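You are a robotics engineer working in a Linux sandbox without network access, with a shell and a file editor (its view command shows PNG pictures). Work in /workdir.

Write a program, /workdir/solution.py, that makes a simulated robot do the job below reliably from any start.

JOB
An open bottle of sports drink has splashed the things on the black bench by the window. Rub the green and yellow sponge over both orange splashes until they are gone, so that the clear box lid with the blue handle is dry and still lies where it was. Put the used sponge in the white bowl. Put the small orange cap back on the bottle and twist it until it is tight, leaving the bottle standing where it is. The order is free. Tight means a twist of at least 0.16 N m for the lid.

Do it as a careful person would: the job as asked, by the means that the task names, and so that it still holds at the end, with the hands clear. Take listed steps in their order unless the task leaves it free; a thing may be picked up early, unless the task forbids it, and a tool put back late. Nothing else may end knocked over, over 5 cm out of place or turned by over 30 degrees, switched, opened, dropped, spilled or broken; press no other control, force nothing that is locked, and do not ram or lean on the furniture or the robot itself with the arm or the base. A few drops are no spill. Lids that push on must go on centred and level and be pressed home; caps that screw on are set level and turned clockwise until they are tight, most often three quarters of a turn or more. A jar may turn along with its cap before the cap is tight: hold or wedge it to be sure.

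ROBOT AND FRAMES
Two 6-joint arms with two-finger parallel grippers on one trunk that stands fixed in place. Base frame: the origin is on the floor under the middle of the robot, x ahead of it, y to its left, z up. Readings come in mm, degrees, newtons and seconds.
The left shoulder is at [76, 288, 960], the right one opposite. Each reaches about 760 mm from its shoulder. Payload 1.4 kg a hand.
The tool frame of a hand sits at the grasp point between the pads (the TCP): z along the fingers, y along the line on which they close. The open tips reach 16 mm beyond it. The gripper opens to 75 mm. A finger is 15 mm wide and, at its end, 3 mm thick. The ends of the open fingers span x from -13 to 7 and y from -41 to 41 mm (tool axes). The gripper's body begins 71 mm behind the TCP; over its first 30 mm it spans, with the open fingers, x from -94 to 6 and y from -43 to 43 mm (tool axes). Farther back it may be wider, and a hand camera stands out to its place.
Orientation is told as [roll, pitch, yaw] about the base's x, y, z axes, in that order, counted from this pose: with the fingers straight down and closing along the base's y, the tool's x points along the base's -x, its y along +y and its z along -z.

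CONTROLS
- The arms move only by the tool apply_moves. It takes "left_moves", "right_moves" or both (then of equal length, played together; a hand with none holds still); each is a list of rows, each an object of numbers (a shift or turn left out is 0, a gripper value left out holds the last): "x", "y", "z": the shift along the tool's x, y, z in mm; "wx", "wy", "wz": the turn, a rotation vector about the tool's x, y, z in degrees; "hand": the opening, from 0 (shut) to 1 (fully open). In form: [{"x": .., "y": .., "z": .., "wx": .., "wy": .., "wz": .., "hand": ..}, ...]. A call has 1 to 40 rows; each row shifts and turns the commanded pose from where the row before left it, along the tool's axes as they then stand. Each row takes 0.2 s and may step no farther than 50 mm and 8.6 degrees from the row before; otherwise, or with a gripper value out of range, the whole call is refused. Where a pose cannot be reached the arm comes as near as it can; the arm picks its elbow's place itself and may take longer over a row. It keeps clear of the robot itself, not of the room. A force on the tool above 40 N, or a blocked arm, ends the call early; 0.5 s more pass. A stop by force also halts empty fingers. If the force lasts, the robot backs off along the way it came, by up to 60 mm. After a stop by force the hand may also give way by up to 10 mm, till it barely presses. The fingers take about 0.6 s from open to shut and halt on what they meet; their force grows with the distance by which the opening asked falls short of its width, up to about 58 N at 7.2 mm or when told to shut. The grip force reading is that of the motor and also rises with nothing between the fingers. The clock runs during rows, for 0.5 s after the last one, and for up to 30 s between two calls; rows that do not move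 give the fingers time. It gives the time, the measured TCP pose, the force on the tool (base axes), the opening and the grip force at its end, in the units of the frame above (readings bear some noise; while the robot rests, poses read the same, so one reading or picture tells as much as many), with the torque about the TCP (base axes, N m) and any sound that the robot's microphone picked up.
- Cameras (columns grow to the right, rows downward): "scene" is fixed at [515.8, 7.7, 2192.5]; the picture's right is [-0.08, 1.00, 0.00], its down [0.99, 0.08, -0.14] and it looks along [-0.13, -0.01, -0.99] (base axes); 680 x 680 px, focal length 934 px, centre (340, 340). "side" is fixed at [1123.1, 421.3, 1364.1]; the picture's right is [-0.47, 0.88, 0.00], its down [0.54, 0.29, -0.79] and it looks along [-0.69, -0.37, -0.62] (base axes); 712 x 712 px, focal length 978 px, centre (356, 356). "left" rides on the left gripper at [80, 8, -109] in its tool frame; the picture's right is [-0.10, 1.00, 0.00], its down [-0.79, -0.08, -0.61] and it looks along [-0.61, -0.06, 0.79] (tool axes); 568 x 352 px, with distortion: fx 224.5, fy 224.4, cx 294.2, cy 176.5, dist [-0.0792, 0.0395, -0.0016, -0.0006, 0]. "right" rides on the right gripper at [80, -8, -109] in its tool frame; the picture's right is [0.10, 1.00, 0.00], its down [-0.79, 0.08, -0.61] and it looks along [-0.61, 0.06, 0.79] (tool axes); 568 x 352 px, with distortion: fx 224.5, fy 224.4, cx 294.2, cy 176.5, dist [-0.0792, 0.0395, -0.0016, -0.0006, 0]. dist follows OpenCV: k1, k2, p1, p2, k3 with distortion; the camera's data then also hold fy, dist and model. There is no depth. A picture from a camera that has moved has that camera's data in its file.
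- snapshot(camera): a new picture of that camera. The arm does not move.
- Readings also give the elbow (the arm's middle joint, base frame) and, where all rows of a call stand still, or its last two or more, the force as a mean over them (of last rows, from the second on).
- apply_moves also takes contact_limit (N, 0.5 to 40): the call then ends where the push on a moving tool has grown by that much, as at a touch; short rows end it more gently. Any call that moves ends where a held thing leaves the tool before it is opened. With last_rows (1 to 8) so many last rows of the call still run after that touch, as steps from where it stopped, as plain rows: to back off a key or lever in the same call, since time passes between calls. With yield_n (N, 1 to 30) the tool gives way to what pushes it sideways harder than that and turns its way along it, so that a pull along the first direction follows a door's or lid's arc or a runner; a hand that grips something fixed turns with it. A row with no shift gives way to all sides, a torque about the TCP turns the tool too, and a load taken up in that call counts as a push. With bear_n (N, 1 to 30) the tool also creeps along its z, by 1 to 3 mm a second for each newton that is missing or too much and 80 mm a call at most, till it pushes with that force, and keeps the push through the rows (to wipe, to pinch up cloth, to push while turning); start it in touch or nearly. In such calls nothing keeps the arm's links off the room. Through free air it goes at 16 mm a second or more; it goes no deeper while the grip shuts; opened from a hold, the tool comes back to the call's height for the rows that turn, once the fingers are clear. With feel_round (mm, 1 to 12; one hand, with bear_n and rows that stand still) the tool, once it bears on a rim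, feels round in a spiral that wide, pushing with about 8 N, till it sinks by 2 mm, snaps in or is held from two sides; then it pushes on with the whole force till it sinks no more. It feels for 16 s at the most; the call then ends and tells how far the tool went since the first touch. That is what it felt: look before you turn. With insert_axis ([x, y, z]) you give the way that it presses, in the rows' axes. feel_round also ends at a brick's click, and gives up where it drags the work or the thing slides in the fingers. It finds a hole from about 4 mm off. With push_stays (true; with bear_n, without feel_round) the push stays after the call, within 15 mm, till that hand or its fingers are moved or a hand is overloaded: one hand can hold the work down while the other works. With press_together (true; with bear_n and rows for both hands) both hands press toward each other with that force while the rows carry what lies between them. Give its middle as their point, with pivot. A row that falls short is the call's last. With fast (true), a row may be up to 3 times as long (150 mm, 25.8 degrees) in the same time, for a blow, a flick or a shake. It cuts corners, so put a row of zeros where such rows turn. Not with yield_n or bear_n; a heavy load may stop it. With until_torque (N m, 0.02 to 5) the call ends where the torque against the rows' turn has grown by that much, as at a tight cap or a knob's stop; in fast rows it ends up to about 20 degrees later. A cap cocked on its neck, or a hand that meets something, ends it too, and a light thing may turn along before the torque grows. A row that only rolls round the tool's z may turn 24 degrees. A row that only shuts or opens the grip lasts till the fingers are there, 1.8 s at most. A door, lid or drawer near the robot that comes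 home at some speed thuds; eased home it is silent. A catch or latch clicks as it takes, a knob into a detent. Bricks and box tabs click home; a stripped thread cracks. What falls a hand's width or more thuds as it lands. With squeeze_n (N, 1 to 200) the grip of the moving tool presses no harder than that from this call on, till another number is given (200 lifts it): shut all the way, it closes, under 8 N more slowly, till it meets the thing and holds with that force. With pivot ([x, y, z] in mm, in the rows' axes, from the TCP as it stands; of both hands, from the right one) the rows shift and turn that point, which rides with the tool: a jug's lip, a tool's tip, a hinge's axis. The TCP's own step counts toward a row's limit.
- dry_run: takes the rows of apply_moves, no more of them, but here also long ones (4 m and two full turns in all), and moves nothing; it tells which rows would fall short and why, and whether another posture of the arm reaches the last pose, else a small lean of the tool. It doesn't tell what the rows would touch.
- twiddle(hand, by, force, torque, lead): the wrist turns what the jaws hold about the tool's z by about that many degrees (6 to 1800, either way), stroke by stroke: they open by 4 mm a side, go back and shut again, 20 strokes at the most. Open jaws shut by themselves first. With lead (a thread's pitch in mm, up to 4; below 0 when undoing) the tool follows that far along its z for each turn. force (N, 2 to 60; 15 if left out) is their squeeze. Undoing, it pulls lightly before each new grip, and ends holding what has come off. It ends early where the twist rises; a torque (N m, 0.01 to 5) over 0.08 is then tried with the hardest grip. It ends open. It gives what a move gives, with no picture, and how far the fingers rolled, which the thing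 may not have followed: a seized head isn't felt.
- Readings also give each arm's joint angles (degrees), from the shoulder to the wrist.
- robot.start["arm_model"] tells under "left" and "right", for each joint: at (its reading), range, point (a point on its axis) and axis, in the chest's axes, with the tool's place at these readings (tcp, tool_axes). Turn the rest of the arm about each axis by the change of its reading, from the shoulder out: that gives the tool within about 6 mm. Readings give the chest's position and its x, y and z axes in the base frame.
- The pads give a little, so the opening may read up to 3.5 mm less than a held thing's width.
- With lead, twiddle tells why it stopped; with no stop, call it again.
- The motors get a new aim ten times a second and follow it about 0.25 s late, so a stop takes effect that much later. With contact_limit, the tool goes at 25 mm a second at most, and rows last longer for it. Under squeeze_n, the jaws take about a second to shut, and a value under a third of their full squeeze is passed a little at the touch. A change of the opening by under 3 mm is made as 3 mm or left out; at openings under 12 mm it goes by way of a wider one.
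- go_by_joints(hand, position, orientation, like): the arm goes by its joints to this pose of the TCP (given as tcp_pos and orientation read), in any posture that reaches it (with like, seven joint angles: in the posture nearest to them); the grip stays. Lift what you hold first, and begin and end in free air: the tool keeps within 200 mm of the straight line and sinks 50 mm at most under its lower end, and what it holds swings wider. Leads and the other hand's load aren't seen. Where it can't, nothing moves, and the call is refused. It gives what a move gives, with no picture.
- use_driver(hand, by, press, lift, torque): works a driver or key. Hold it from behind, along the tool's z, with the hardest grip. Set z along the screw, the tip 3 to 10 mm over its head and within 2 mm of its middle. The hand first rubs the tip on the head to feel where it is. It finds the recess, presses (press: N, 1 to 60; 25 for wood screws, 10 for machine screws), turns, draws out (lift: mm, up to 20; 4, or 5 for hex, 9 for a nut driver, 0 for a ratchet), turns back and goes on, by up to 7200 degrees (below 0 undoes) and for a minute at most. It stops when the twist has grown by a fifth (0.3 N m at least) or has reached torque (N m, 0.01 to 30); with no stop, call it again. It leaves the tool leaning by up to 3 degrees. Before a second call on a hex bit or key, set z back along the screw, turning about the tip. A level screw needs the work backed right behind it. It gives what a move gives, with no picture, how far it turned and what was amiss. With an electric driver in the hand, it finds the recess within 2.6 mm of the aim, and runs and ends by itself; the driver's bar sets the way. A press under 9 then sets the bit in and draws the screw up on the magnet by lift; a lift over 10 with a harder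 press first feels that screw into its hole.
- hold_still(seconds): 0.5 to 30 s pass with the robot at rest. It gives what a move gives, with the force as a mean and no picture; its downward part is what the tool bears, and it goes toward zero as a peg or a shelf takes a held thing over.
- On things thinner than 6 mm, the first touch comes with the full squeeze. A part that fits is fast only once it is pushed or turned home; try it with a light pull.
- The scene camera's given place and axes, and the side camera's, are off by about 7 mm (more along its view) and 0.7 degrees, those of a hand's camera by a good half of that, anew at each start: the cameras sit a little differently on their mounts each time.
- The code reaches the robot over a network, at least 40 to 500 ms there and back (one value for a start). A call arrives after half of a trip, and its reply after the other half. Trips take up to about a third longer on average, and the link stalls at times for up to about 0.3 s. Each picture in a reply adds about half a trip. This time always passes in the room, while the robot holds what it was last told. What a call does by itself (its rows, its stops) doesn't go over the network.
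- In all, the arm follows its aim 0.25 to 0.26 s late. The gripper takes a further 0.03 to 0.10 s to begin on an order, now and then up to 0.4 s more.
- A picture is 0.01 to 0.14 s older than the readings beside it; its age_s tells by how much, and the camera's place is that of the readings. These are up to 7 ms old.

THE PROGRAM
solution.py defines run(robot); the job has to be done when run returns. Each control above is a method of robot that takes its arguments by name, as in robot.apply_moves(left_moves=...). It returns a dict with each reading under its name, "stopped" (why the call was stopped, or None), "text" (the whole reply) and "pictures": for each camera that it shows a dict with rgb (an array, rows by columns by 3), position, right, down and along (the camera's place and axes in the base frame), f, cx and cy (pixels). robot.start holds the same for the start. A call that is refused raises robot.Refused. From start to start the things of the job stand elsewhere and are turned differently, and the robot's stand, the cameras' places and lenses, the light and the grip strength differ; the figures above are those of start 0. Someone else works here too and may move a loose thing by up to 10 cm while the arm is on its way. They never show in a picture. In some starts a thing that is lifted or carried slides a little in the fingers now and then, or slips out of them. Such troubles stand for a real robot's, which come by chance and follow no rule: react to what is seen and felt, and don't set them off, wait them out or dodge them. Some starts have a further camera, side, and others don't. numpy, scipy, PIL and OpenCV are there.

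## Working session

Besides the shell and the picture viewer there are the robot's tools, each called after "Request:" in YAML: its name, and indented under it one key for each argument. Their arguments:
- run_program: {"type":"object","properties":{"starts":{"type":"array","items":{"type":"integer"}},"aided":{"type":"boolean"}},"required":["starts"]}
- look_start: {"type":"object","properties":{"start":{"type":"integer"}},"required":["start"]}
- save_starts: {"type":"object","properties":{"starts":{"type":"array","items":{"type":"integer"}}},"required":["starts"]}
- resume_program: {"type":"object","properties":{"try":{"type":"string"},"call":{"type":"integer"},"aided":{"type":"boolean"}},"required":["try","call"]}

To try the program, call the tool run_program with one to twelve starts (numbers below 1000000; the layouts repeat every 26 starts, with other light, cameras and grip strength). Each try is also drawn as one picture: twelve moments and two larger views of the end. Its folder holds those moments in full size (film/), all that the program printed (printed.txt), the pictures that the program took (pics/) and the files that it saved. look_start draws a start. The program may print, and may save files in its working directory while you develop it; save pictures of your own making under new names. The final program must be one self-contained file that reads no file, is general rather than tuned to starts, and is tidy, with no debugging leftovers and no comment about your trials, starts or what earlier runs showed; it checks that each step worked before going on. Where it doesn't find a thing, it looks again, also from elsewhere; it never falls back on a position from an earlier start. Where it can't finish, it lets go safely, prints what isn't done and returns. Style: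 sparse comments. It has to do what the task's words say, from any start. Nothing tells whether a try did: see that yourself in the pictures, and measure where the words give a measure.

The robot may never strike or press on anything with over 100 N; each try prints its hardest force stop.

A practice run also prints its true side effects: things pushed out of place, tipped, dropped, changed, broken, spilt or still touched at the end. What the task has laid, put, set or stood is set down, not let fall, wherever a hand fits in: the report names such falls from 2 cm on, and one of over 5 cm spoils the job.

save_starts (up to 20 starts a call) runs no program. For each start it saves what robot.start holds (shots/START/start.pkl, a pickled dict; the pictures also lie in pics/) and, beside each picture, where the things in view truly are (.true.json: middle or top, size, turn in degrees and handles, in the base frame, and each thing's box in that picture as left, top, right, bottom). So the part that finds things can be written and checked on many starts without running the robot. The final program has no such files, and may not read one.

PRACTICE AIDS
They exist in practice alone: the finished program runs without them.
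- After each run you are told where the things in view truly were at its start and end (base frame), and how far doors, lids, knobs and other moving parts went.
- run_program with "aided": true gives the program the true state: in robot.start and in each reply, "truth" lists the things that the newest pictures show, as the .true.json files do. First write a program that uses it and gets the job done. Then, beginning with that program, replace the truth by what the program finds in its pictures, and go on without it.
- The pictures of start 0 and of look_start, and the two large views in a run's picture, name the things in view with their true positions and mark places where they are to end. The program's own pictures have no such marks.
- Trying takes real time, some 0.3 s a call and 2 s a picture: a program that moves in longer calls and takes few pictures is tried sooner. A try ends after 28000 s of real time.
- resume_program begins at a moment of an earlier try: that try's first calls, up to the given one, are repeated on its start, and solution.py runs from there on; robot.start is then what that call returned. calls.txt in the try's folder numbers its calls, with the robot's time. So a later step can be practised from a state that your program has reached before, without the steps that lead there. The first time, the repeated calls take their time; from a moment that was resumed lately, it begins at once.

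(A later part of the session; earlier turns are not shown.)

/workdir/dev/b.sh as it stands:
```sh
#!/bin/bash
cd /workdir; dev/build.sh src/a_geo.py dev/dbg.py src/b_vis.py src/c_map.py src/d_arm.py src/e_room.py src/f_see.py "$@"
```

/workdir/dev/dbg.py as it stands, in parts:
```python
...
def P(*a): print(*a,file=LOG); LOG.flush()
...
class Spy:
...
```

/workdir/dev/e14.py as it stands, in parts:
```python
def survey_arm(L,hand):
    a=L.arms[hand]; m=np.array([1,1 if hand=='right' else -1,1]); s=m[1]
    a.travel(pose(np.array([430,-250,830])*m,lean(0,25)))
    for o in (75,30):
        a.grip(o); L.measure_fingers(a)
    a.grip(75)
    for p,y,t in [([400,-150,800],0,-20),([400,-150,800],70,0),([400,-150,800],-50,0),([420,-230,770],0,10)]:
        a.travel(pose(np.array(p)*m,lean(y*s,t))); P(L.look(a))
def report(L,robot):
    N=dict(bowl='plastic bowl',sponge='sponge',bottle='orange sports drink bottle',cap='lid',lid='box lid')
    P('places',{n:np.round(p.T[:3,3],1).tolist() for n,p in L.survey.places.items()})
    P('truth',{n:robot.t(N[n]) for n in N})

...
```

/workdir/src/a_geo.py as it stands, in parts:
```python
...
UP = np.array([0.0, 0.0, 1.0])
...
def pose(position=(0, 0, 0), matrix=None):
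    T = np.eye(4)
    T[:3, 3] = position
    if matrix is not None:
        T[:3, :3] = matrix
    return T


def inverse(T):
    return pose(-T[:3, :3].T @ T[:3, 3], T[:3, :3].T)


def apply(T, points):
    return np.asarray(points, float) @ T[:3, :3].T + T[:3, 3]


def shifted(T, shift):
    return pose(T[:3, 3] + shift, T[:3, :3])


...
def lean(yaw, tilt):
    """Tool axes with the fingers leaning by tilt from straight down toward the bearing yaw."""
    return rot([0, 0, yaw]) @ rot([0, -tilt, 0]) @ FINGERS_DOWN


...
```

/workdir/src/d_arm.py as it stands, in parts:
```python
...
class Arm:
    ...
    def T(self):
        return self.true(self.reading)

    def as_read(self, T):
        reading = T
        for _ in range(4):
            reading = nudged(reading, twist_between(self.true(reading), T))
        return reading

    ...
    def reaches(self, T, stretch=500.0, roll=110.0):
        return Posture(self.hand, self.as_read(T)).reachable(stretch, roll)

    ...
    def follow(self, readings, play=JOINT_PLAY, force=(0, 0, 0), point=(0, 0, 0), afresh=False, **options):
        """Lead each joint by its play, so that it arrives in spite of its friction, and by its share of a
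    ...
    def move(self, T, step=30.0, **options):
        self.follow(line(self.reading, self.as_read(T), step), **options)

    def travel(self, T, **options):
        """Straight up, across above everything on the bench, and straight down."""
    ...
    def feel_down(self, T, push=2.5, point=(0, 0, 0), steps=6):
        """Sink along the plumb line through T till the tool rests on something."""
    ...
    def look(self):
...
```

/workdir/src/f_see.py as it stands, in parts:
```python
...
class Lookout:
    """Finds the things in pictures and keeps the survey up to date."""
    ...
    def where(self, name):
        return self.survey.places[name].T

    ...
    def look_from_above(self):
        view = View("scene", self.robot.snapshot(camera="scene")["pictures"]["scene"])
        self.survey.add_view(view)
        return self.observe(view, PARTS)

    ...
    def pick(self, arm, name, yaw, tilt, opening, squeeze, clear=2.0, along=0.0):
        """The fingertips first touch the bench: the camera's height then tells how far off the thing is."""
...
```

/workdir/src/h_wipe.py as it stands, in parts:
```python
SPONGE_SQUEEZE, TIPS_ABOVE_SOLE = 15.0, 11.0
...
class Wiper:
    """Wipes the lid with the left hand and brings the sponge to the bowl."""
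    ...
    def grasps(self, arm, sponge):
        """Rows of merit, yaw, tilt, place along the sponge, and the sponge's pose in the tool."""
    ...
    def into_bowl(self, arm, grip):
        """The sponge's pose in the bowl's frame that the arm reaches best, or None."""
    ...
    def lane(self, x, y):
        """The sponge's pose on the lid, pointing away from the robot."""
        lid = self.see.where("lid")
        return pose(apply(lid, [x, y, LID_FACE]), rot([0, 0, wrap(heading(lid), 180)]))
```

```bash
cd /workdir; cat src/g_cap.py; cat dev/dbg.py dev/e14.py
```

```text
CAP_SQUEEZE, CAP_OPENING = 40.0, 55.0
SEAT_DEPTH, HOOK_TIP = 6.5, 11.0
PRESS, TIGHT, WRIST_DRAG = 30.0, 0.16, 0.08
WRIST_ABOVE_CAP = 17.0
CAPPED = [("orange", turned((16, RING_HEIGHT - 1), (CAP_RADIUS, 215.3), (CAP_RADIUS - 1.2, 216.5)), 48)]


class Capper:
    """Puts the cap on with the right hand. Offsets are the cap's mouth from the neck's top: outward, left, up."""

    def __init__(self, lookout):
        self.see, self.arm = lookout, lookout.arms["right"]
        self.grip = self.neck = self.turn = None

    def best_grasp(self, cap, tilts):
        """The merit, yaw and tilt of the best way to reach a cap on the bench; merit is below 0 if there is none."""
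        things, options = self.see.things("bottle", "bowl", "sponge"), [(-1, 0, 0)]
        for tilt in tilts:
            for yaw in range(-120, 121, 10):
                T = straddle(cap, yaw, tilt)
                if Posture("right", T).reachable(508) and self.arm.reaches(T):
                    gap = room_above("right", T, CAP_OPENING, things)
                    if gap > 3:
                        options.append((30 + min(gap, 25) - 0.5 * abs(tilt - 15) - 0.02 * abs(yaw), yaw, tilt))
        return max(options)

    def put_down(self, spot):
        tilt = np.degrees(np.arccos(-self.grip[2, 2]))
        T = pose(spot[:3, 3], rot([0, 0, self.best_grasp(spot, [tilt])[1]])) @ inverse(self.grip)
        self.arm.travel(shifted(T, 20 * UP))
        self.check_hold()
        self.arm.move(shifted(T, 3 * UP), step=5)
        self.arm.feel_down(T)
        self.see.release(self.arm, CAP_OPENING)

    def nearer_spot(self, tilt):
        """A free place on the bench, no nearer its edge than other things, where the hand can be more upright."""
        things = self.see.things(*PARTS)
        nearest = min(T[0, 3] - 100 * (name == "lid") for name, T in things.items())
        cap, options = things.pop("cap"), [(10, None)]
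        for x in np.arange(cap[0, 3], max(nearest, cap[0, 3] - 170), -20):
            for y in cap[1, 3] + np.arange(-120, 121, 20):
                spot = pose([x, y, BENCH])
                if all(distance_to(name, apply(inverse(T), [spot[:3, 3]])) > 35 for name, T in things.items()):
                    merit = min(self.best_grasp(spot, (5, 15))[0], self.best_grasp(spot, [tilt])[0] + 10)
                    options.append((merit - 0.02 * np.linalg.norm((spot - cap)[:2, 3]), spot))
        return max(options, key=lambda option: option[0])[1]

    def fetch(self):
        """Take the cap; a hand that has to lean far for it sees the neck badly, so it first brings it nearer."""
        for again in (False, True):
            merit, yaw, tilt = self.best_grasp(self.see.where("cap"), range(0, 21, 5))
            if merit < 0:
                merit, yaw, tilt = self.best_grasp(self.see.where("cap"), range(25, 51, 5))
            P('grasp', merit, yaw, tilt)
            if merit < 0:
                raise Trouble("no room for the hand at the cap")
            spot = self.nearer_spot(tilt) if tilt > 20 and not again else None
            self.grip = self.see.pick(self.arm, "cap", yaw, tilt, CAP_OPENING, CAP_SQUEEZE)
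            if spot is None:
                return
            self.put_down(spot)

    def check_hold(self):
        if not 27 < self.arm.opening < 34:
            raise Trouble("the cap is not in the fingers")

    def aim(self, offset, turn=None, tip=0.0):
        """The tool's pose for an offset, with the cap turned and its outer side tipped down."""
        turn = self.turn if turn is None else turn
        return self.neck @ pose(offset, rot([0, tip, 0]) @ rot([0, 0, turn])) @ inverse(self.grip)

    @property
    def offset(self):
        return (inverse(self.neck) @ self.arm.T @ self.grip)[:3, 3]

    def set_neck(self, bottle):
        top = apply(bottle, BOTTLE_HEIGHT * UP)
        self.neck = pose(top, rot([0, 0, bearing("right", top)]))

    def turn_range(self):
        turns = [turn for turn in range(-120, 121, 5) if self.arm.reaches(self.aim([0, 0, 0], turn), roll=108)]
        if len(turns) < 12:
            raise Trouble("the bottle is out of reach")
        return min(turns), max(turns)

    def sight(self, height=None):
        """Find the held cap and the bottle's ring in one picture; height is the cap's, where a touch tells it."""
        self.check_hold()
        view = self.see.picture(self.arm, 1, held=False)
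        eye, expected = view.T[:3, 3], view.tool @ self.grip
        cap = match(view, PARTS["cap"], expected, flat(3))
        askew = match(view, PARTS["cap"], expected, np.array([8, 8, 0, 3, 3, 0.0]))
        pivot = twist_between(expected, askew.T)[:3] @ view.tool[:3, 1]
        if cap.quality < 0.6 and askew.quality > 0.8 and abs(pivot) > 8:
            raise Trouble("the cap has turned in the fingers")
        ray = unit(cap.T[:3, 3] - eye)
        away = (expected[:3, 3] - eye) @ ray if height is None else (self.neck[2, 3] + height - eye[2]) / ray[2]
        view.hide(apply(cap.T, PARTS["cap"][0][1]), 1)
        guesses = [self.neck[:3, 3], eye + away * ray]
        ring = max((match(view, PARTS["bottle"], pose([x, y, BENCH]), flat(4))
                    for x, y, _ in guesses), key=lambda sight: sight.good)
        P('   sight', round(cap.quality, 2), round(pivot, 1), ring.good, np.round(eye + away * ray - expected[:3, 3], 1), np.round((ring.T - self.neck)[:2, 3], 1))
        if cap.quality < 0.5 or ring.good < 10:
            return False
        self.grip[:3, 3] = apply(inverse(view.tool), eye + away * ray)
        self.neck[:2, 3] = ring.T[:2, 3]
        return True

    def bear(self, outward, push, tip=0.0):
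        """Lean on what is under the cap and return the height reached."""
        T = self.aim([outward, 0, self.offset[2] - 1], tip=tip)
        self.arm.follow([self.arm.as_read(T)] * 3, force=-push * UP, point=self.grip[:3, 3])
        P('   bear', np.round(self.offset, 1))
        return self.offset[2]

    def find_neck(self, turns):
        for turn in turns:
            self.turn = turn
            if np.linalg.norm(self.offset[:2]) > 30:
                self.arm.travel(self.aim([0, 0, 35]))
            else:
                self.arm.move(self.aim([0, 0, 35]))
            self.check_hold()
            if not self.see.look(self.arm, "bottle"):
                raise Trouble("the bottle is not where it was")
            self.set_neck(self.see.where("bottle"))

    def touch_rim(self):
        self.arm.move(self.aim([4, 0, 10]), step=6)
        self.sight()
        self.arm.move(self.aim([4, 0, 1]), step=2)
        self.arm.feel_down(self.aim([4, 0, 0]), point=self.grip[:3, 3])

    def hook(self):
        """Bring the tipped cap in aslant, so that its low side catches the neck, and lay it level."""
        self.arm.move(self.aim(self.offset * [1, 1, 0] + 9 * UP), step=2)
        start = [9, 0, 9.5]
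        self.arm.move(self.aim(start, tip=HOOK_TIP), step=3)
        self.sight()
        for _ in range(4):
            if abs(self.offset[1]) < 0.5:
                break
            self.arm.move(self.aim(start, tip=HOOK_TIP), step=3)
        P('   start', np.round(self.offset, 1))
        self.arm.follow([self.arm.as_read(self.aim([d, 0, d + 0.5], tip=HOOK_TIP)) for d in np.arange(8, -4.1, -1)])
        P('   hooked', np.round(self.offset, 1))
        for outward, push, share in ((-2, 2.5, 1), (-1.5, 2.5, 0.6), (-1, 3, 0.3), (0, 3, 0), (0, 5, 0)):
            self.bear(outward, push, HOOK_TIP * share)

    def seated(self):
        """Whether the cap has sunk over the neck; either way its place in the hand is measured anew."""
        sunk = self.offset[2] < -4
        seen = self.sight(-SEAT_DEPTH if sunk else 0.0)
        return sunk and (not seen or np.linalg.norm(self.offset[:2]) < 3)

    def seat(self):
        self.set_neck(self.see.where("bottle"))
        last = min(self.turn_range()[1] - 5, 85)
        self.find_neck([0, last / 2, last])
        self.touch_rim()
        for attempt in range(5):
            done = self.seated()
            P('SEAT', attempt, done, np.round(self.offset, 1))
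            if done:
                del self.see.held["right"]
                return
            self.hook()
        raise Trouble("the cap does not go over the neck")

    def twist(self, angles, push):
        """Turn clockwise about the cap's axis, bearing straight down on it; returns the torque read."""
        T = self.arm.T
        centre = apply(T, self.grip[:3, 3])
        poses = [pose(centre, rot([0, 0, -angle])) @ pose(-centre) @ T for angle in angles]
        self.arm.follow([self.arm.as_read(T) for T in poses], force=-push * UP, point=self.grip[:3, 3], afresh=True)
        self.log(angles[-1], push)
        return self.arm.torque[2]

    @property
    def turned_to(self):
        return heading(inverse(self.neck) @ self.arm.T @ self.grip)

    def stroke(self, push):
        """Turn as far as the wrist goes or till the cap resists; the push keeps the bottle from turning along.
        Returns the angle turned, and the twist if the cap resisted from the first."""
        start, end = self.turned_to, max(self.turn_range()[0] + 15, -75)
        self.twist([0] * 4, push)
        idle = np.mean([self.twist([0] * 2, push) for _ in range(2)])
        felt = [idle + WRIST_DRAG] * 8
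        while self.turned_to > end and len(felt) < 38:
            felt.append(self.twist([4, 8], push))
            at_once = len(felt) == 10 and min(felt[-2:]) > felt[0] + TIGHT + 0.05
            if at_once or len(felt) > 10 and np.mean(felt[-3:]) > np.median(felt[-11:-3]) + 0.085:
                break
        P('TORQUES', round(idle, 2), np.round(felt[8:], 2).tolist())
        angle = start - self.turned_to
        for share in (0.5, 0.25, 0.1, 0):
            self.twist([0] * 2, share * push)
        self.arm.grip(48)
        self.arm.move(shifted(self.arm.T, 25 * UP), step=8)
        return angle, np.mean(felt[-2:]) - felt[0] if len(felt) < 13 else 0.0

    def regrip(self):
        """Take the cap on the neck with the wrist right above it, where the push is steadiest."""
        self.grip = inverse(straddle(np.eye(4), 0, WRIST_ABOVE_CAP))
        self.turn = min(self.turn_range()[1] - 5, 85)
        turns = np.linspace(self.turned_to, self.turn, 30)
        self.arm.follow([self.arm.as_read(self.aim([0, 0, 20], turn)) for turn in turns])
        for height in (12, -SEAT_DEPTH):
            self.arm.move(self.aim([0, 0, height]), step=6)
            view = self.see.picture(self.arm, 1)
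            cap = match(view, CAPPED, pose([*self.neck[:2, 3], BENCH]), flat(5), WIDE)
            P('recentre', round(cap.quality, 2), np.round((cap.T - self.neck)[:2, 3], 1))
            if cap.quality > 0.4:
                self.neck[:2, 3] = cap.T[:2, 3]
        self.arm.settle(self.aim([0, 0, -SEAT_DEPTH]), 1.5)
        self.arm.grip(20, squeeze_n=CAP_SQUEEZE)
        self.log('shut', 0)
        self.check_hold()

    def screw(self):
        self.arm.relax()
        total = 0.0
        for _ in range(6):
            angle, twist = self.stroke(PRESS + 3 * (total > 230))
            total += angle
            if twist > TIGHT and total > 180:
                return
            if total > 600:
                break
            self.regrip()
        raise Trouble("the cap does not come tight")
import pickle,glob,time
np.set_printoptions(linewidth=200,suppress=True)
LOG=open('log.txt','w')
RESUME=None
def P(*a): print(*a,file=LOG); LOG.flush()
def records(d):
    f=open(f'/workdir/runs/{d}/rec.pkl','rb'); out=[]
    while True:
        try: out.append(pickle.load(f))
        except EOFError: break
    for n,k,r in out:
        for c,p in r['pictures'].items():
            if 'png' in p: p['rgb']=cv2.imdecode(p['png'],1)
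    if 'rgb' not in out[0][2]['pictures']['scene']:
        files=[x for x in sorted(glob.glob(f'/workdir/runs/{d}/pics/*.png')) if '/000_' not in x]
        for c,p in out[0][2]['pictures'].items(): p['rgb']=cv2.imread(f'/workdir/runs/{d}/pics/000_{c}.png')[...,::-1]
        for n,k,r in out[1:]:
            for c,p in r['pictures'].items(): p['rgb']=cv2.imread(files.pop(0))[...,::-1]
    return out
class Spy:
    def __init__(s,robot):
        s.r=robot; s.Refused=getattr(robot,'Refused',RuntimeError); s.truth={}; s.n=0; s.watch=[]; s.arms=[]
        s.old=records(RESUME[0])[:RESUME[1]+1] if RESUME else []
        s.start=s.old[0][2] if s.old else robot.start
        s.rec=open('rec.pkl','wb'); s.see(s.start); s.keep('start',{},s.start)
    def keep(s,name,k,r):
        r=dict(r); r['pictures']={c:{**{a:b for a,b in p.items() if a!='rgb'},'png':cv2.imencode('.png',np.asarray(p['rgb'],np.uint8))[1]} for c,p in r.get('pictures',{}).items()}
        pickle.dump((name,k,r),s.rec); s.rec.flush()
    def see(s,r):
        for t in r.get('truth') or []: s.truth[t['name']]=t
    def __getattr__(s,name):
        def call(**k):
            s.n+=1
            if s.n<len(s.old):
                while name=='snapshot' and s.old[s.n][0]!=name:
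                    s.see(s.old[s.n][2]); s.keep(*s.old[s.n]); s.last=s.old[s.n][2]
                    for a in s.arms: a.note(s.last)
                    s.n+=1
                if name!='snapshot' and s.old[s.n][0]=='snapshot':
                    s.n-=1; return s.last
                r=s.old[s.n][2]
                if name!='snapshot': s.last=r
            else: r=getattr(s.r,name)(**k)
            s.see(r); s.keep(name,k,r)
            if name=='snapshot': P(f'#{s.n} snap',k['camera'])
            else:
                h=k.get('hand') or ('left' if 'left_moves' in k else 'right')
                opts={a:(np.round(b,2).tolist() if isinstance(b,(list,float)) else b) for a,b in k.items() if not a.endswith('_moves')}
                n=len(k.get(h+'_moves',[]))
                extra=[l for l in r['text'].split('\n') if not l.startswith(('left_','right_','chest','time')) and 'joints allow' not in l]
                tr=[(*t['centre'],t.get('yaw'),t.get('tilt')) for t in [s.truth.get(n) for n in s.watch] if t]
                tr=' '.join('('+','.join('%g'%x for x in t if x is not None)+')' for t in tr)
                f=lambda v:'['+' '.join('%g'%x for x in v)+']'
                if h+'_tcp_pos' in r:
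                    P(f'#{s.n}',name if name!='apply_moves' else '',h[0],n,opts or '','t%.0f'%r['time'],f(r[h+'_tcp_pos']),f(r[h+'_orientation']),'F',f(r[h+'_contact_force']),'M',f(r[h+'_wrist_torque']),'op',r[h+'_opening'],r[h+'_grasp_force'],'STOP '+str(r['stopped']) if r['stopped'] else '',tr,extra or '')
            return r
        return call
    def t(s,name): 
        t=s.truth.get(name); return t and (t.get('centre'),t.get('yaw'))
def survey_arm(L,hand):
    a=L.arms[hand]; m=np.array([1,1 if hand=='right' else -1,1]); s=m[1]
    a.travel(pose(np.array([430,-250,830])*m,lean(0,25)))
    for o in (75,30):
        a.grip(o); L.measure_fingers(a)
    a.grip(75)
    for p,y,t in [([400,-150,800],0,-20),([400,-150,800],70,0),([400,-150,800],-50,0),([420,-230,770],0,10)]:
        a.travel(pose(np.array(p)*m,lean(y*s,t))); P(L.look(a))
def report(L,robot):
    N=dict(bowl='plastic bowl',sponge='sponge',bottle='orange sports drink bottle',cap='lid',lid='box lid')
    P('places',{n:np.round(p.T[:3,3],1).tolist() for n,p in L.survey.places.items()})
    P('truth',{n:robot.t(N[n]) for n in N})

def run(robot):
    robot=Spy(robot); L=Lookout(robot); a=L.arms['right']; l=L.arms['left']; robot.arms=[a,l]
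    l.travel(pose([330,330,850],lean(0,0)))
    survey_arm(L,'right'); report(L,robot)
    L.look_from_above(); C=Capper(L); C.fetch(); robot.watch=['lid','orange sports drink bottle']; C.seat()
    P('STATE',robot.n)
    def log(*tag):
        c,b=robot.truth['lid'],robot.truth['orange sports drink bottle']
        P('   turn',*tag,np.round(C.offset,1),'F',a.force,'M',a.torque[2],c['centre'],b['centre'][:2],'yaw',b['yaw'],'rel',wrap(c['yaw']-b['yaw']),'tilt',c['tilt'],b['tilt'])
    C.log=log; log('seated')
    C.screw()
    log('end'); a.travel(C.aim([0,0,35],0)); a.look()
```

View /workdir/start0/pics/000_side.png

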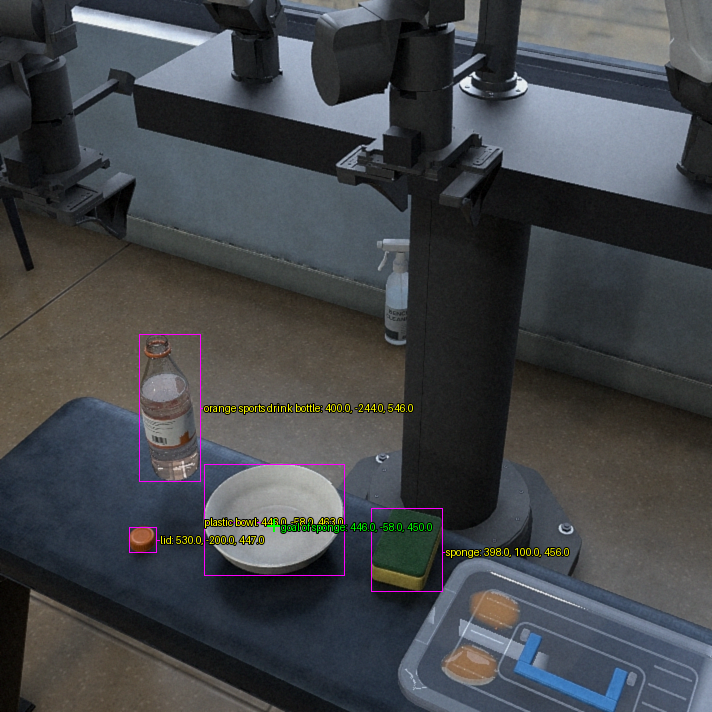

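```bash
cd /workdir; cat dev/mm.py dev/build.sh dev/off.py dev/lay.py dev/t20.py; ls runs | tail -20; cat shots/0/pics/*scene.true.json | head -c 3000
```

```text
import sys,cv2,numpy as np,glob
# usage: mm.py rundir cols crop(x0,y0,x1,y1 or -) scale names...
d,cols,crop,sc=sys.argv[1],int(sys.argv[2]),sys.argv[3],float(sys.argv[4]); ims=[]
for n in sys.argv[5:]:
    f=sorted(glob.glob(f'/workdir/runs/{d}/pics/{n}*.png'))[0]; im=cv2.imread(f)
    if crop!='-': x0,y0,x1,y1=map(int,crop.split(',')); im=im[y0:y1,x0:x1]
    im=cv2.resize(im,None,fx=sc,fy=sc,interpolation=cv2.INTER_CUBIC if sc>1 else cv2.INTER_AREA)
    if ims: im=cv2.resize(im,ims[0].shape[1::-1])
    cv2.putText(im,n,(3,14),0,.5,(0,255,255),1); ims.append(im)
while len(ims)%cols: ims.append(ims[0]*0)
cv2.imwrite('/workdir/dev/m0.png',np.vstack([np.hstack(ims[i:i+cols]) for i in range(0,len(ims),cols)]))
#!/bin/bash
cd /workdir; cat "$@" > solution.py; python -m py_compile solution.py && wc -l solution.py
import sys,os
os.chdir('/workdir/dev')
def load(*extra,sub=()):
    src=''.join(open('/workdir/'+f).read() for f in ('src/a_geo.py','dev/dbg.py','src/b_vis.py','src/c_map.py','src/d_arm.py','src/e_room.py','src/f_see.py')+extra)
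    for a,b in sub:
        assert a in src,a
        src=src.replace(a,b)
    g={}; exec(src,g); return g
class Feed:
    """replays snapshots only"""
    def __init__(s,R):
        s.R=R; s.start=R[0][2]; s.i=0; s.truth={}; s.see(s.start); s.last=s.start
    def see(s,r):
        for t in r.get('truth') or []: s.truth[t['name']]=t
    def step(s,L):
        while True:
            s.i+=1; n,k,r=s.R[s.i]; s.see(r)
            if n=='snapshot': s.pic=r; return
            s.last=r
            for a in L.arms.values(): a.note(r)
    def snapshot(s,camera): return s.pic
from off import *
import json,numpy as np
globals().update({k:v for k,v in load().items() if not k.startswith('__')})
def layout(s):
    th={}
    for ss in (s%26,s%26+26):
      if ss<40:
        for c in('scene','left','right','side'):
            try:
              for t in json.load(open(f'/workdir/shots/{ss}/pics/000_{c}.true.json'))['things']: th[t['name']]=t
            except FileNotFoundError: pass
    T={k:np.array(th[n]['centre'][:2]) for k,n in dict(bowl='plastic bowl',sponge='sponge',bottle='orange sports drink bottle',cap='lid',lid='box lid').items() if n in th}
    if 'cap' not in T: T['cap']=T['lid']+[60,-530] if 'lid' in T else np.array({18:[530,-200],20:[580,-200]}[s%26])
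    T['lid']=T['cap']-[60,-530]
    c=np.array(th['sponge']['corners'])[:,:2]; e=[c[1]-c[0],c[2]-c[1]]; e=max(e,key=np.linalg.norm); yaw=wrap(np.degrees(np.arctan2(e[1],e[0])),180)
    return {k:pose([*v,440],rot([0,0,yaw if k=='sponge' else 0])) for k,v in T.items()}
if __name__=='__main__':
  for s in range(26):
    T=layout(s); S=T['sponge']; b=np.degrees(np.arctan2(S[1,3]-300,S[0,3]-60)); out=''
    for hand in('left','right'):
      ok=[]
      for tilt in range(-20,61,5):
        st=[]
        for flip in(0,180):
          for off in (0,15,-15):
            R=lean(heading(S)+flip,tilt); G=pose(apply(S,[off,0,14])-R@[-2,0,16],R); p=Posture(hand,G)
            if p.reachable(520): st.append(p.stretch)
        if st: ok.append((min(st),tilt))
      out+=f' {hand} '+(' tilts %d..%d best %.0f'%(min(t for a,t in ok if a<505),max(t for a,t in ok if a<505),min(ok)[0]) if ok and min(ok)[0]<505 else str(np.round(ok[:0]+sorted(ok)[:1])))
    B=T['bowl']; bb=np.degrees(np.arctan2(B[1,3]-300,B[0,3]-60)); bw=[]
    for tilt in range(0,61,10):
        R=lean(bb,tilt); bw.append(int(Posture('left',pose(B[:3,3]+[0,0,20]-R@[-2,0,16],R)).stretch))
    Ld=T['lid']; lw=[]
    for tilt in range(0,61,20):
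        R=lean(0,tilt); lw.append(int(Posture('left',pose(apply(Ld,[40,-108,22])-R@[-2,0,16],R)).stretch))
    print(s,np.round(S[:2,3]),'yaw %.0f rel %.0f'%(heading(S),wrap(heading(S)-b,180)),out,'bowl',bw,'wipe',lw)
from off import *
import numpy as np,time
from lay import layout
g=load('src/g_cap.py','src/h_wipe.py'); globals().update({k:v for k,v in g.items() if not k.startswith('__')})
class A:
    def __init__(s,h): s.hand=h
    def reaches(s,T,st=500): return Posture(s.hand,T).reachable(st)
class L:
    def __init__(s,T): s.T=T; s.arms={h:A(h) for h in('left','right')}
    def things(s,*n): return {k:s.T[k] for k in n if k in s.T}
    def where(s,n): return s.T[n]
for s in range(26):
    T=layout(s); l=L(T); W=Wiper(l); t=time.time(); a=l.arms['left']
    G=[x for x in W.grasps(a,T['sponge']) if all(a.reaches(W.lane(u,-108)@inverse(x[4])) for u in(-50,50))]
    B=[x for x in G if W.into_bowl(a,x[4]) is not None]
    f=lambda G:np.round(max(G,key=lambda x:x[0])[:4]).astype(int) if G else None
    R=[x for x in W.grasps(l.arms['right'],T['sponge'])]
    print(s,T['sponge'][:2,3],T['bowl'][:2,3],f(G),f(B),B and np.round(W.into_bowl(a,max(B,key=lambda x:x[0])[4])[:2,3]),'right',f(R),'%.1fs'%(time.time()-t))
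018_start0
019_start16
019_start20
019_start3
019_start9
020_start20
021_start20
022_start10
022_start18
022_start20
022_start22
022_start3
022_start5
023_start29
023_start3
023_start31
023_start9
024_start42
024_start55
024_start59
{"time_s": 0.0, "things": [{"name": "sponge", "centre": [398.0, 100.0, 456.0], "corners": [[349.0, 122.0, 457.0], [359.0, 63.0, 443.0], [447.0, 78.0, 443.0], [437.0, 137.0, 443.0]], "top_z": 472.0, "box": [386, 406, 423, 442]}, {"name": "plastic bowl", "centre": [446.0, -58.0, 463.0], "size": [170.0, 166.0, 47.0], "yaw": 85.0, "tilt": 0, "foot_top_z": [440.0, 487.0], "box": [269, 387, 362, 481]}, {"name": "orange sports drink bottle", "centre": [400.0, -244.0, 546.0], "size": [64.0, 64.0, 213.0], "yaw": -19.0, "tilt": 0, "foot_top_z": [440.0, 653.0], "box": [191, 378, 236, 418]}, {"name": "lid", "centre": [530.0, -200.0, 447.0], "size": [32.0, 32.0, 13.0], "yaw": 90.0, "tilt": 0, "foot_top_z": [440.0, 453.0], "box": [227, 465, 245, 482]}]}
```

```bash
cd /workdir; sed -n '1,/^def run/p' dev/e14.py | head -n -1 > dev/common.py; cat > dev/e16.py <<'EOF'
def run(robot):
    robot=Spy(robot); L=Lookout(robot); a=L.arms['left']; robot.arms=[a]
    survey_arm(L,'left'); report(L,robot)
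    W=Wiper(L)
    G=[x for x in W.grasps(a,L.where('sponge')) if all(a.reaches(W.lane(u,-108)@inverse(x[4])) for u in(-45,45)) and W.into_bowl(a,x[4]) is not None]
    m,yaw,tilt,along,grip=max(G,key=lambda x:x[0]); P('grasp',m,yaw,tilt,along)
    a.travel(pose(apply(W.lane(0,-108),[0,0,220]),lean(0,0))); L.look(a)
    robot.watch=['sponge','box lid']
    grip=L.pick(a,'sponge',yaw,tilt,75,SPONGE_SQUEEZE,TIPS_ABOVE_SOLE,along)
    P('STATE',robot.n, np.round(grip,2))
    at=lambda x,y,z=0: shifted(W.lane(x,y),z*UP)@inverse(grip)
    a.travel(at(40,-108,30)); a.look()
    for k in range(3):
        a.move(at(40,-108,12),step=20); a.move(at(40,-108,3),step=4)
        a.feel_down(at(40,-108),point=grip[:3,3]); z=(a.T@grip)[2,3]-450; P('touch',z)
        a.look()
        for xs in np.arange(35,-41,-5).reshape(-1,4):
            a.follow([a.as_read(at(x,-108,z)) for x in xs],force=np.array([-2,0,-4.]),point=grip[:3,3])
            P('  at',np.round((inverse(L.where('lid'))@a.T@grip)[:3,3],1))
        a.look()
        a.move(shifted(a.T,30*UP),step=8)
        a.move(at(-40,-108,120)); a.look()
    a.travel(pose([300,200,800],lean(0,0))); L.look_from_above()
EOF
dev/b.sh src/g_cap.py src/h_wipe.py dev/common.py dev/e16.py
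```

```text
1177 solution.py
```

Request:
run_program:
  starts: [0]
  aided: true

```text
start 0: the program ran to its end; ended at 130 s after 86 calls; force stops 0; side effects: sponge is still touched; picture: runs/025_start0/film.png
truly, at the start (base frame, mm): sponge middle [398.0, 100.0, 456.0]; plastic bowl middle [446.0, -58.0, 463.0], turned 85.0 degrees; orange sports drink bottle middle [400.0, -244.0, 546.0], turned -19.0 degrees; lid middle [530.0, -200.0, 447.0], turned 90.0 degrees
truly, at the end (base frame, mm): sponge middle [314.0, 194.0, 786.0]; plastic bowl middle [446.0, -58.0, 463.0], turned 85.0 degrees; orange sports drink bottle middle [400.0, -244.0, 546.0], turned -19.0 degrees; lid middle [530.0, -200.0, 447.0], turned 90.0 degrees; bench box carry handle middle [483.0, 330.0, 458.0], turned to -0.0 degrees (shut 0.0, open 92.0); box lid middle [470.0, 330.0, 447.0], turned 90.0 degrees
truly, parts that move: bench box carry handle turns from 0 (shut) to 92 (open) degrees: -0 at the start, -0 to -0 on the way, -0 at the end
```

```bash
cd /workdir; sed -n '/^places/,$p' runs/025_start0/log.txt | grep -v "pred\|cand" | cut -c1-230; ls runs/025_start0/pics | grep png | tr '\n' ' '
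```

```text
places {'bowl': [439.7, -47.9, 440.0], 'sponge': [390.0, 107.3, 440.2], 'cap': [525.4, -188.1, 440.0], 'bottle': [397.1, -229.6, 440.0], 'lid': [458.0, 336.8, 439.8]}
truth {'bowl': ([446.0, -58.0, 463.0], 85.0), 'sponge': ([398.0, 100.0, 456.0], None), 'bottle': ([400.0, -244.0, 546.0], -19.0), 'cap': ([530.0, -200.0, 447.0], 90.0), 'lid': ([470.0, 330.0, 447.0], 90.0)}
grasp 13.031419997078851 10.632458415944724 20 0
#15  l 5  t27 [467.8 221.4 772.7] [-1.8 -0.6 0] F [-9.3 0.3 1.2] M [0.02 -0.09 0.01] op 75.1 0.1   
#16  l 7  t29 [469 221.9 672.5] [-2 -0.3 0] F [-3.6 -0.5 1.2] M [0.06 0.04 0.02] op 75.1 0.0   
#17 snap left
#18  l 7  t32 [466.5 222.6 771.9] [-1.9 0.3 0] F [-0.2 -0.7 -1.4] M [0.07 -0.06 0.02] op 75.1 0.0  (398,100,456) (470,330,447,90,0) 
#19  l 8  t34 [392.3 93.9 774.1] [-2.1 -18.9 10.3] F [6.3 -2.9 -3.3] M [-0.07 0.03 -0.04] op 75.1 0.2  (398,100,456) (470,330,447,90,0) 
#20  l 10  t37 [392.6 92 567.1] [-2.2 -19.1 10.6] F [-2 1.2 3.4] M [0.02 0.05 0.01] op 75.1 0.1  (398,100,456) (470,330,447,90,0) 
#21 snap left
#22  l 6  t39 [387 93.2 497.8] [-2.7 -19.6 10.9] F [-1.1 1.7 2.8] M [-0.01 0.08 -0.01] op 75.1 0.0  (398,100,456) (470,330,447,90,0) 
#23 snap left
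#24  l 11  t42 [386.5 91.7 458.4] [-2.7 -19.8 10.5] F [0.2 1.4 3.9] M [-0.02 0.05 0.01] op 75.1 0.1  (398,100,456) (470,330,447,90,0) 
#25  l 3  t44 [385.3 91.8 456.7] [-2.6 -20.2 10.2] F [0.3 0.4 5.1] M [0.04 0.1 -0.07] op 74.8 0.0  (398,100,456) (470,330,447,90,0) 
   feel [-1.4 -0.3 -1.6]
#26  l 3  t45 [385.9 92.9 456.6] [-2.2 -19.8 10.2] F [-1.4 0.8 7.7] M [-0.1 -0.1 -0.01] op 74.8 0.1  (398,100,456) (470,330,447,90,0) 
   feel [-0.9  0.7 -1.7]
#27 snap left
  pick 0.89 [-0.   0.  -0.4 -2.5 -1.6  1. ]
#28  l 8  t47 [381.7 94 466.2] [-2.3 -19.6 10.2] F [2.1 -0.1 -3.5] M [0.09 0.01 0.03] op 75.1 0.1  (397,101,456) (470,330,447,90,0) 
#29  l 5  t49 [385.2 91 467.7] [-2.8 -20 10.4] F [-0.9 0.5 -1.6] M [-0.02 -0.01 0] op 75.1 0.0  (397,101,456) (470,330,447,90,0) 
#30  l 1 {'squeeze_n': 15.0} t53 [387.5 88.9 469.9] [-3.4 -20.4 10.7] F [-0.4 1.2 0.9] M [0.01 -0.01 -0.07] op 33.9 9.6  (398,99,457) (470,330,447,90,0) 
#31 snap left
  grip [3.4 0.7 0.8] 33.9
#32  l 6  t55 [384.7 90.7 488.1] [-3 -20 10.5] F [2.6 -1.1 -3.6] M [0 -0.01 -0.03] op 31.0 9.6  (395,101,472) (470,330,447,90,0) 
STATE 32 [[-0.94 -0.   -0.35  7.04]
 [ 0.    1.   -0.01  0.73]
 [ 0.35 -0.01 -0.94 28.49]
 [ 0.    0.    0.    1.  ]]
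#33  l 13  t58 [384.1 92.5 773.9] [-2.7 -19.6 10.3] F [2.5 -1.2 -3.5] M [-0.03 -0.02 -0.02] op 31.0 8.8  (392,100,756) (470,330,447,90,0) 
#34  l 9  t61 [504.6 220.7 774.8] [-2.4 -21.2 0.9] F [-6.3 0.2 2] M [0.03 -0.07 0.02] op 31.0 9.9  (511,221,758) (470,330,447,90,0) 
#35  l 12  t64 [504.4 220.8 511.5] [-2.5 -21.3 1] F [-2.5 0.6 3.4] M [0.01 0.04 0.01] op 31.0 9.0  (512,222,496) (470,330,447,90,0) 
#36 snap left
#37  l 2  t65 [504.6 220.9 493.1] [-2.6 -21.5 1] F [-3.5 0.5 4.1] M [-0.01 0.01 0.02] op 31.0 9.1  (512,222,478) (470,330,447,90,0) 
#38  l 6  t67 [505.8 221 485.7] [-2.6 -21.6 1] F [-4.3 0.7 4.8] M [-0.02 -0.06 0.02] op 31.0 9.9  (513,222,471) (470,330,447,90,0) 
#39  l 3  t68 [505.1 220.9 484.3] [-2.6 -21.6 0.8] F [0.5 -0.5 2.4] M [0.08 0.02 0.01] op 31.0 9.9  (513,222,471) (470,330,447,90,0) 
   feel [-0.7  0.1  3.6]
#40  l 3  t70 [504.9 221.2 483.3] [-2.7 -21.5 1] F [-4 0.9 6] M [0.03 -0.04 -0.04] op 31.0 10.2  (513,222,471) (470,330,446,90,0) 
   feel [-0.9  0.4  2.6]
#41  l 3  t71 [505.2 221.2 482.4] [-2.7 -21.7 1] F [-0.4 -0.5 4.7] M [0.09 0.01 0.02] op 31.0 10.1  (513,222,470) (470,330,446,90,0) 
   feel [-0.6  0.4  1.7]
#42  l 3  t72 [504.9 221.4 482.1] [-2.7 -21.7 1] F [-1.6 -0.1 5.4] M [0.1 0.06 -0.01] op 31.0 10.2  (513,222,470) (470,330,446,90,0) 
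   feel [-0.9  0.6  1.4]
touch 1.1902294828753384
#43 snap left
#44  l 4  t74 [485 220.6 480.6] [-2.9 -21.7 1.1] F [4.2 -0.3 -2.3] M [0.01 0.01 0.04] op 31.3 10.3  (496,224,470) (470,330,446,90,0) 
  at [  18.7 -107.9   10.5]
#45  l 4  t75 [464.4 221 479.8] [-2.7 -21.6 1.1] F [4.9 0.5 0.2] M [-0.01 -0.02 -0.05] op 31.3 10.6  (476,225,470) (470,330,446,90,0) 
  at [  -2.4 -107.    10.4]
#46  l 4  t77 [443.9 220.8 480] [-2.7 -21.3 1.2] F [4.6 0.3 -1.2] M [-0.03 0.02 -0.03] op 31.3 10.7  (455,225,470) (470,330,446,90,0) 
  at [ -23.3 -106.9   11.3]
#47  l 4  t78 [427.2 220.9 479.4] [-2.9 -21.4 1.1] F [3.7 0.9 0.8] M [0.03 0 -0.05] op 31.3 10.2  (439,225,470) (470,330,446,90,0) 
  at [ -40.2 -106.6   11.2]
#48 snap left
#49  l 7  t80 [423.3 220.7 507.2] [-2.6 -20.7 1.2] F [1.2 -0.7 -5.6] M [-0.07 -0.05 -0.03] op 31.0 9.1  (431,224,492) (470,330,447,90,0) 
#50  l 7  t82 [424.9 219.6 597.8] [-2.8 -21.2 0.8] F [1.7 0.5 -2.7] M [-0.02 0 -0.02] op 31.0 9.4  (432,223,582) (470,330,447,90,0) 
#51 snap left
#52  l 10  t85 [504.6 221.2 492.9] [-2.6 -21.4 1] F [-4.2 -0.3 4.7] M [0 -0.08 0.03] op 31.0 8.7  (512,222,477) (470,330,447,90,0) 
#53  l 6  t87 [506.5 220.8 485.6] [-2.6 -21.8 1] F [-3.1 0.8 4.4] M [0.02 -0.01 0.03] op 31.0 9.5  (514,222,471) (470,330,447,90,0) 
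#54  l 3  t88 [505.7 220.3 484] [-2.5 -21.7 0.6] F [-3.8 0.6 4.6] M [-0.02 -0.1 -0.02] op 31.0 10.0  (514,222,471) (470,330,446,90,0) 
   feel [-0.1 -0.5  3.3]
#55  l 3  t90 [505.4 220.8 482.8] [-2.8 -21.6 1] F [-3 -0.4 7.3] M [0 -0.04 -0.01] op 31.0 10.2  (514,222,470) (470,330,446,90,0) 
   feel [-0.4 -0.   2.1]
#56  l 3  t91 [505.8 221 482.1] [-2.7 -21.6 1] F [-2.9 -0.3 6.7] M [-0.02 -0.01 -0.02] op 31.3 10.0  (514,222,470) (470,330,446,90,0) 
   feel [0.1 0.2 1.4]
#57  l 3  t92 [505.6 220.6 481.4] [-2.7 -21.6 1] F [-0.9 -1 6.1] M [0.03 0.01 -0.02] op 31.3 10.5  (514,222,470) (470,330,446,90,0) 
   feel [-0.1 -0.2  0.7]
#58  l 3  t93 [505.7 220.8 481.3] [-2.7 -21.7 1] F [0.6 -0.2 4.3] M [0.01 0.06 -0.02] op 31.3 10.6  (514,222,470) (470,330,446,90,0) 
   feel [-0.   0.   0.6]
touch 0.35845160709936863
#59 snap left
#60  l 4  t95 [485.5 221.3 480.5] [-2.9 -21.8 1.2] F [3.6 0.3 0.7] M [0.05 0.01 0.02] op 31.3 9.9  (496,224,470) (470,330,446,90,0) 
  at [  19.2 -107.2   10.4]
#61  l 4  t97 [466.1 220.9 480.1] [-3 -21.6 1.2] F [4 0.9 -0.4] M [-0.01 0.01 -0.03] op 31.3 10.7  (477,225,470) (470,330,446,90,0) 
  at [  -0.7 -107.3   10.6]
#62  l 4  t98 [446.1 219.9 479.8] [-3 -21.4 1.2] F [3.7 1.2 1] M [-0.02 -0.01 -0.09] op 31.3 9.7  (457,224,470) (470,330,446,90,0) 
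  at [ -21.  -107.9   11. ]
#63  l 4  t100 [428.9 220.2 479.6] [-3.2 -21.7 1.3] F [4 0.4 -2.1] M [0.05 0.02 -0.02] op 31.3 10.3  (440,224,470) (470,330,446,90,0) 
  at [ -38.3 -107.5   11.4]
#64 snap left
#65  l 7  t102 [425.6 219.9 507.6] [-2.7 -21.3 1.2] F [0.1 0.4 -3.6] M [-0.05 -0.02 -0.02] op 31.0 9.2  (434,223,492) (470,330,447,90,0) 
#66  l 7  t104 [425.2 220.4 597.8] [-2.7 -21.2 1] F [1.1 -0.6 -4] M [-0.03 -0.06 0.01] op 31.0 9.3  (432,223,582) (470,330,447,90,0) 
#67 snap left
#68  l 10  t107 [504.9 221.2 492] [-2.6 -21.7 0.9] F [-3.3 -0.8 4.3] M [0.01 -0.01 0.08] op 31.0 9.0  (513,222,477) (470,330,447,90,0) 
#69  l 6  t108 [505 221.2 485.2] [-2.5 -21.5 0.9] F [-4 0.7 5.1] M [0.01 0 0.02] op 31.0 9.8  (513,222,471) (470,330,447,90,0) 
#70  l 3  t110 [504.6 220.9 483.2] [-2.6 -21.6 0.9] F [1.3 -1.9 4.7] M [0.05 0.05 0.03] op 31.0 10.0  (513,222,471) (470,330,446,90,0) 
   feel [-1.2  0.1  2.5]
#71  l 3  t111 [504.9 221.3 482.3] [-2.6 -21.6 0.9] F [-1.7 0.4 6.7] M [0.06 0.07 0.02] op 31.0 10.0  (513,222,470) (470,330,446,90,0) 
   feel [-0.9  0.5  1.6]
#72  l 3  t112 [505.1 221.1 481.5] [-2.6 -21.7 0.9] F [-2.6 -0.8 6.9] M [0.02 0.02 0.04] op 31.3 10.6  (513,222,470) (470,330,446,90,0) 
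   feel [-0.7  0.3  0.8]
#73  l 3  t114 [505.5 221.2 480.9] [-2.6 -21.7 0.9] F [-3.7 -0.2 7] M [0.05 0.01 0.01] op 31.3 10.7  (513,222,470) (470,330,446,90,0) 
   feel [-0.2  0.4  0.2]
#74  l 3  t115 [505.5 221.1 480.7] [-2.7 -21.8 0.9] F [-3 0.1 6.9] M [0.07 0.04 0.07] op 31.3 11.0  (513,222,470) (470,330,446,90,0) 
   feel [-0.3  0.3 -0. ]
touch -0.22889218445794768
#75 snap left
#76  l 4  t116 [487.1 220.3 480] [-2.9 -21.9 1.3] F [3.6 0.3 2] M [0.02 -0.05 -0.06] op 31.3 10.6  (499,224,470) (470,330,446,90,0) 
  at [  20.9 -108.2    9.9]
#77  l 4  t118 [467.7 220.7 479.5] [-2.9 -22 1] F [5 0.1 0.3] M [0 0.03 -0.04] op 31.3 10.0  (479,224,470) (470,330,446,90,0) 
  at [   1.2 -107.5   10. ]
#78  l 4  t119 [449.4 220.2 479.4] [-3 -22 1] F [5.1 0.8 -0.7] M [0 0.08 -0.04] op 31.3 10.5  (461,224,470) (470,330,446,90,0) 
  at [ -17.4 -107.7   10.5]
#79  l 4  t121 [431.9 219.6 479] [-3.1 -22.2 1.1] F [4.5 0.8 0.5] M [-0.02 -0.01 -0.02] op 31.3 11.0  (444,223,470) (470,330,446,90,0) 
  at [ -35.  -108.    10.7]
#80 snap left
#81  l 7  t123 [429.2 219.2 506.8] [-2.7 -21.8 1.2] F [2.2 0.8 -4.4] M [-0.05 0 -0.02] op 31.0 9.3  (437,223,491) (470,330,447,90,0) 
#82  l 7  t125 [426.2 220.4 597.3] [-2.7 -21.4 1.2] F [0.7 -0.4 -3] M [-0.02 -0.04 -0.01] op 31.0 9.3  (434,224,582) (470,330,447,90,0) 
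#83 snap left
#84  l 9  t128 [424.7 221.1 773.8] [-2.6 -20.8 0.9] F [3.8 -0.4 -3.4] M [0.07 0.03 0.05] op 31.0 9.2  (431,224,756) (470,330,447,90,0) 
#85  l 8  t130 [311 189.5 803.6] [-1.8 -0.7 0.6] F [-1 0.9 -0.3] M [-0.01 -0.05 -0.02] op 31.0 8.9  (314,194,786) (470,330,447,90,0) 
#86 snap scene
000_left.png 000_right.png 000_scene.png 000_side.png 003_left.png 005_left.png 009_left.png 012_left.png 015_left.png 017_left.png 021_left.png 026_left.png 028_left.png 034_left.png 039_left.png 046_left.png 054_left.png 060_left.png 064_left.png 074_left.png 080_left.png 084_left.png 093_left.png 099_left.png 103_left.png 107_scene.png 
```

View /workdir/runs/025_start0/film.png

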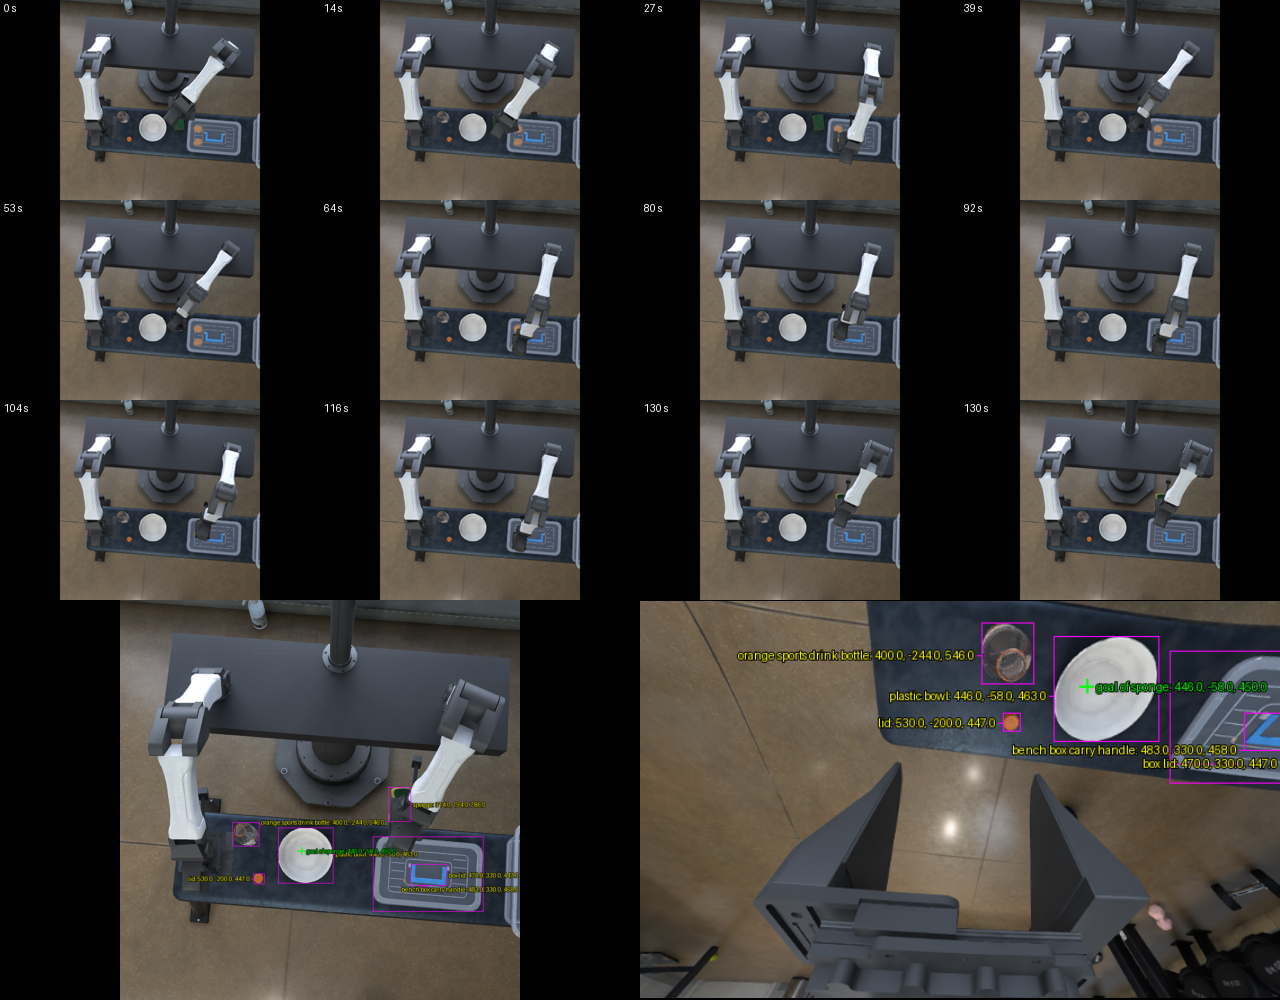

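```bash
cd /workdir; python dev/mm.py 025_start0 3 - 1 021 034 039 046 054 060 064 084 103; python -c "
import cv2
im=cv2.imread('runs/025_start0/pics/107_scene.png')[390:545,420:630]; a=cv2.imread('runs/025_start0/pics/000_scene.png')[390:545,420:630]
import numpy as np
cv2.imwrite('dev/m1.png',cv2.resize(np.hstack([a,im]),None,fx=3.5,fy=3.5,interpolation=cv2.INTER_CUBIC))"
```

```text
(no output)
```

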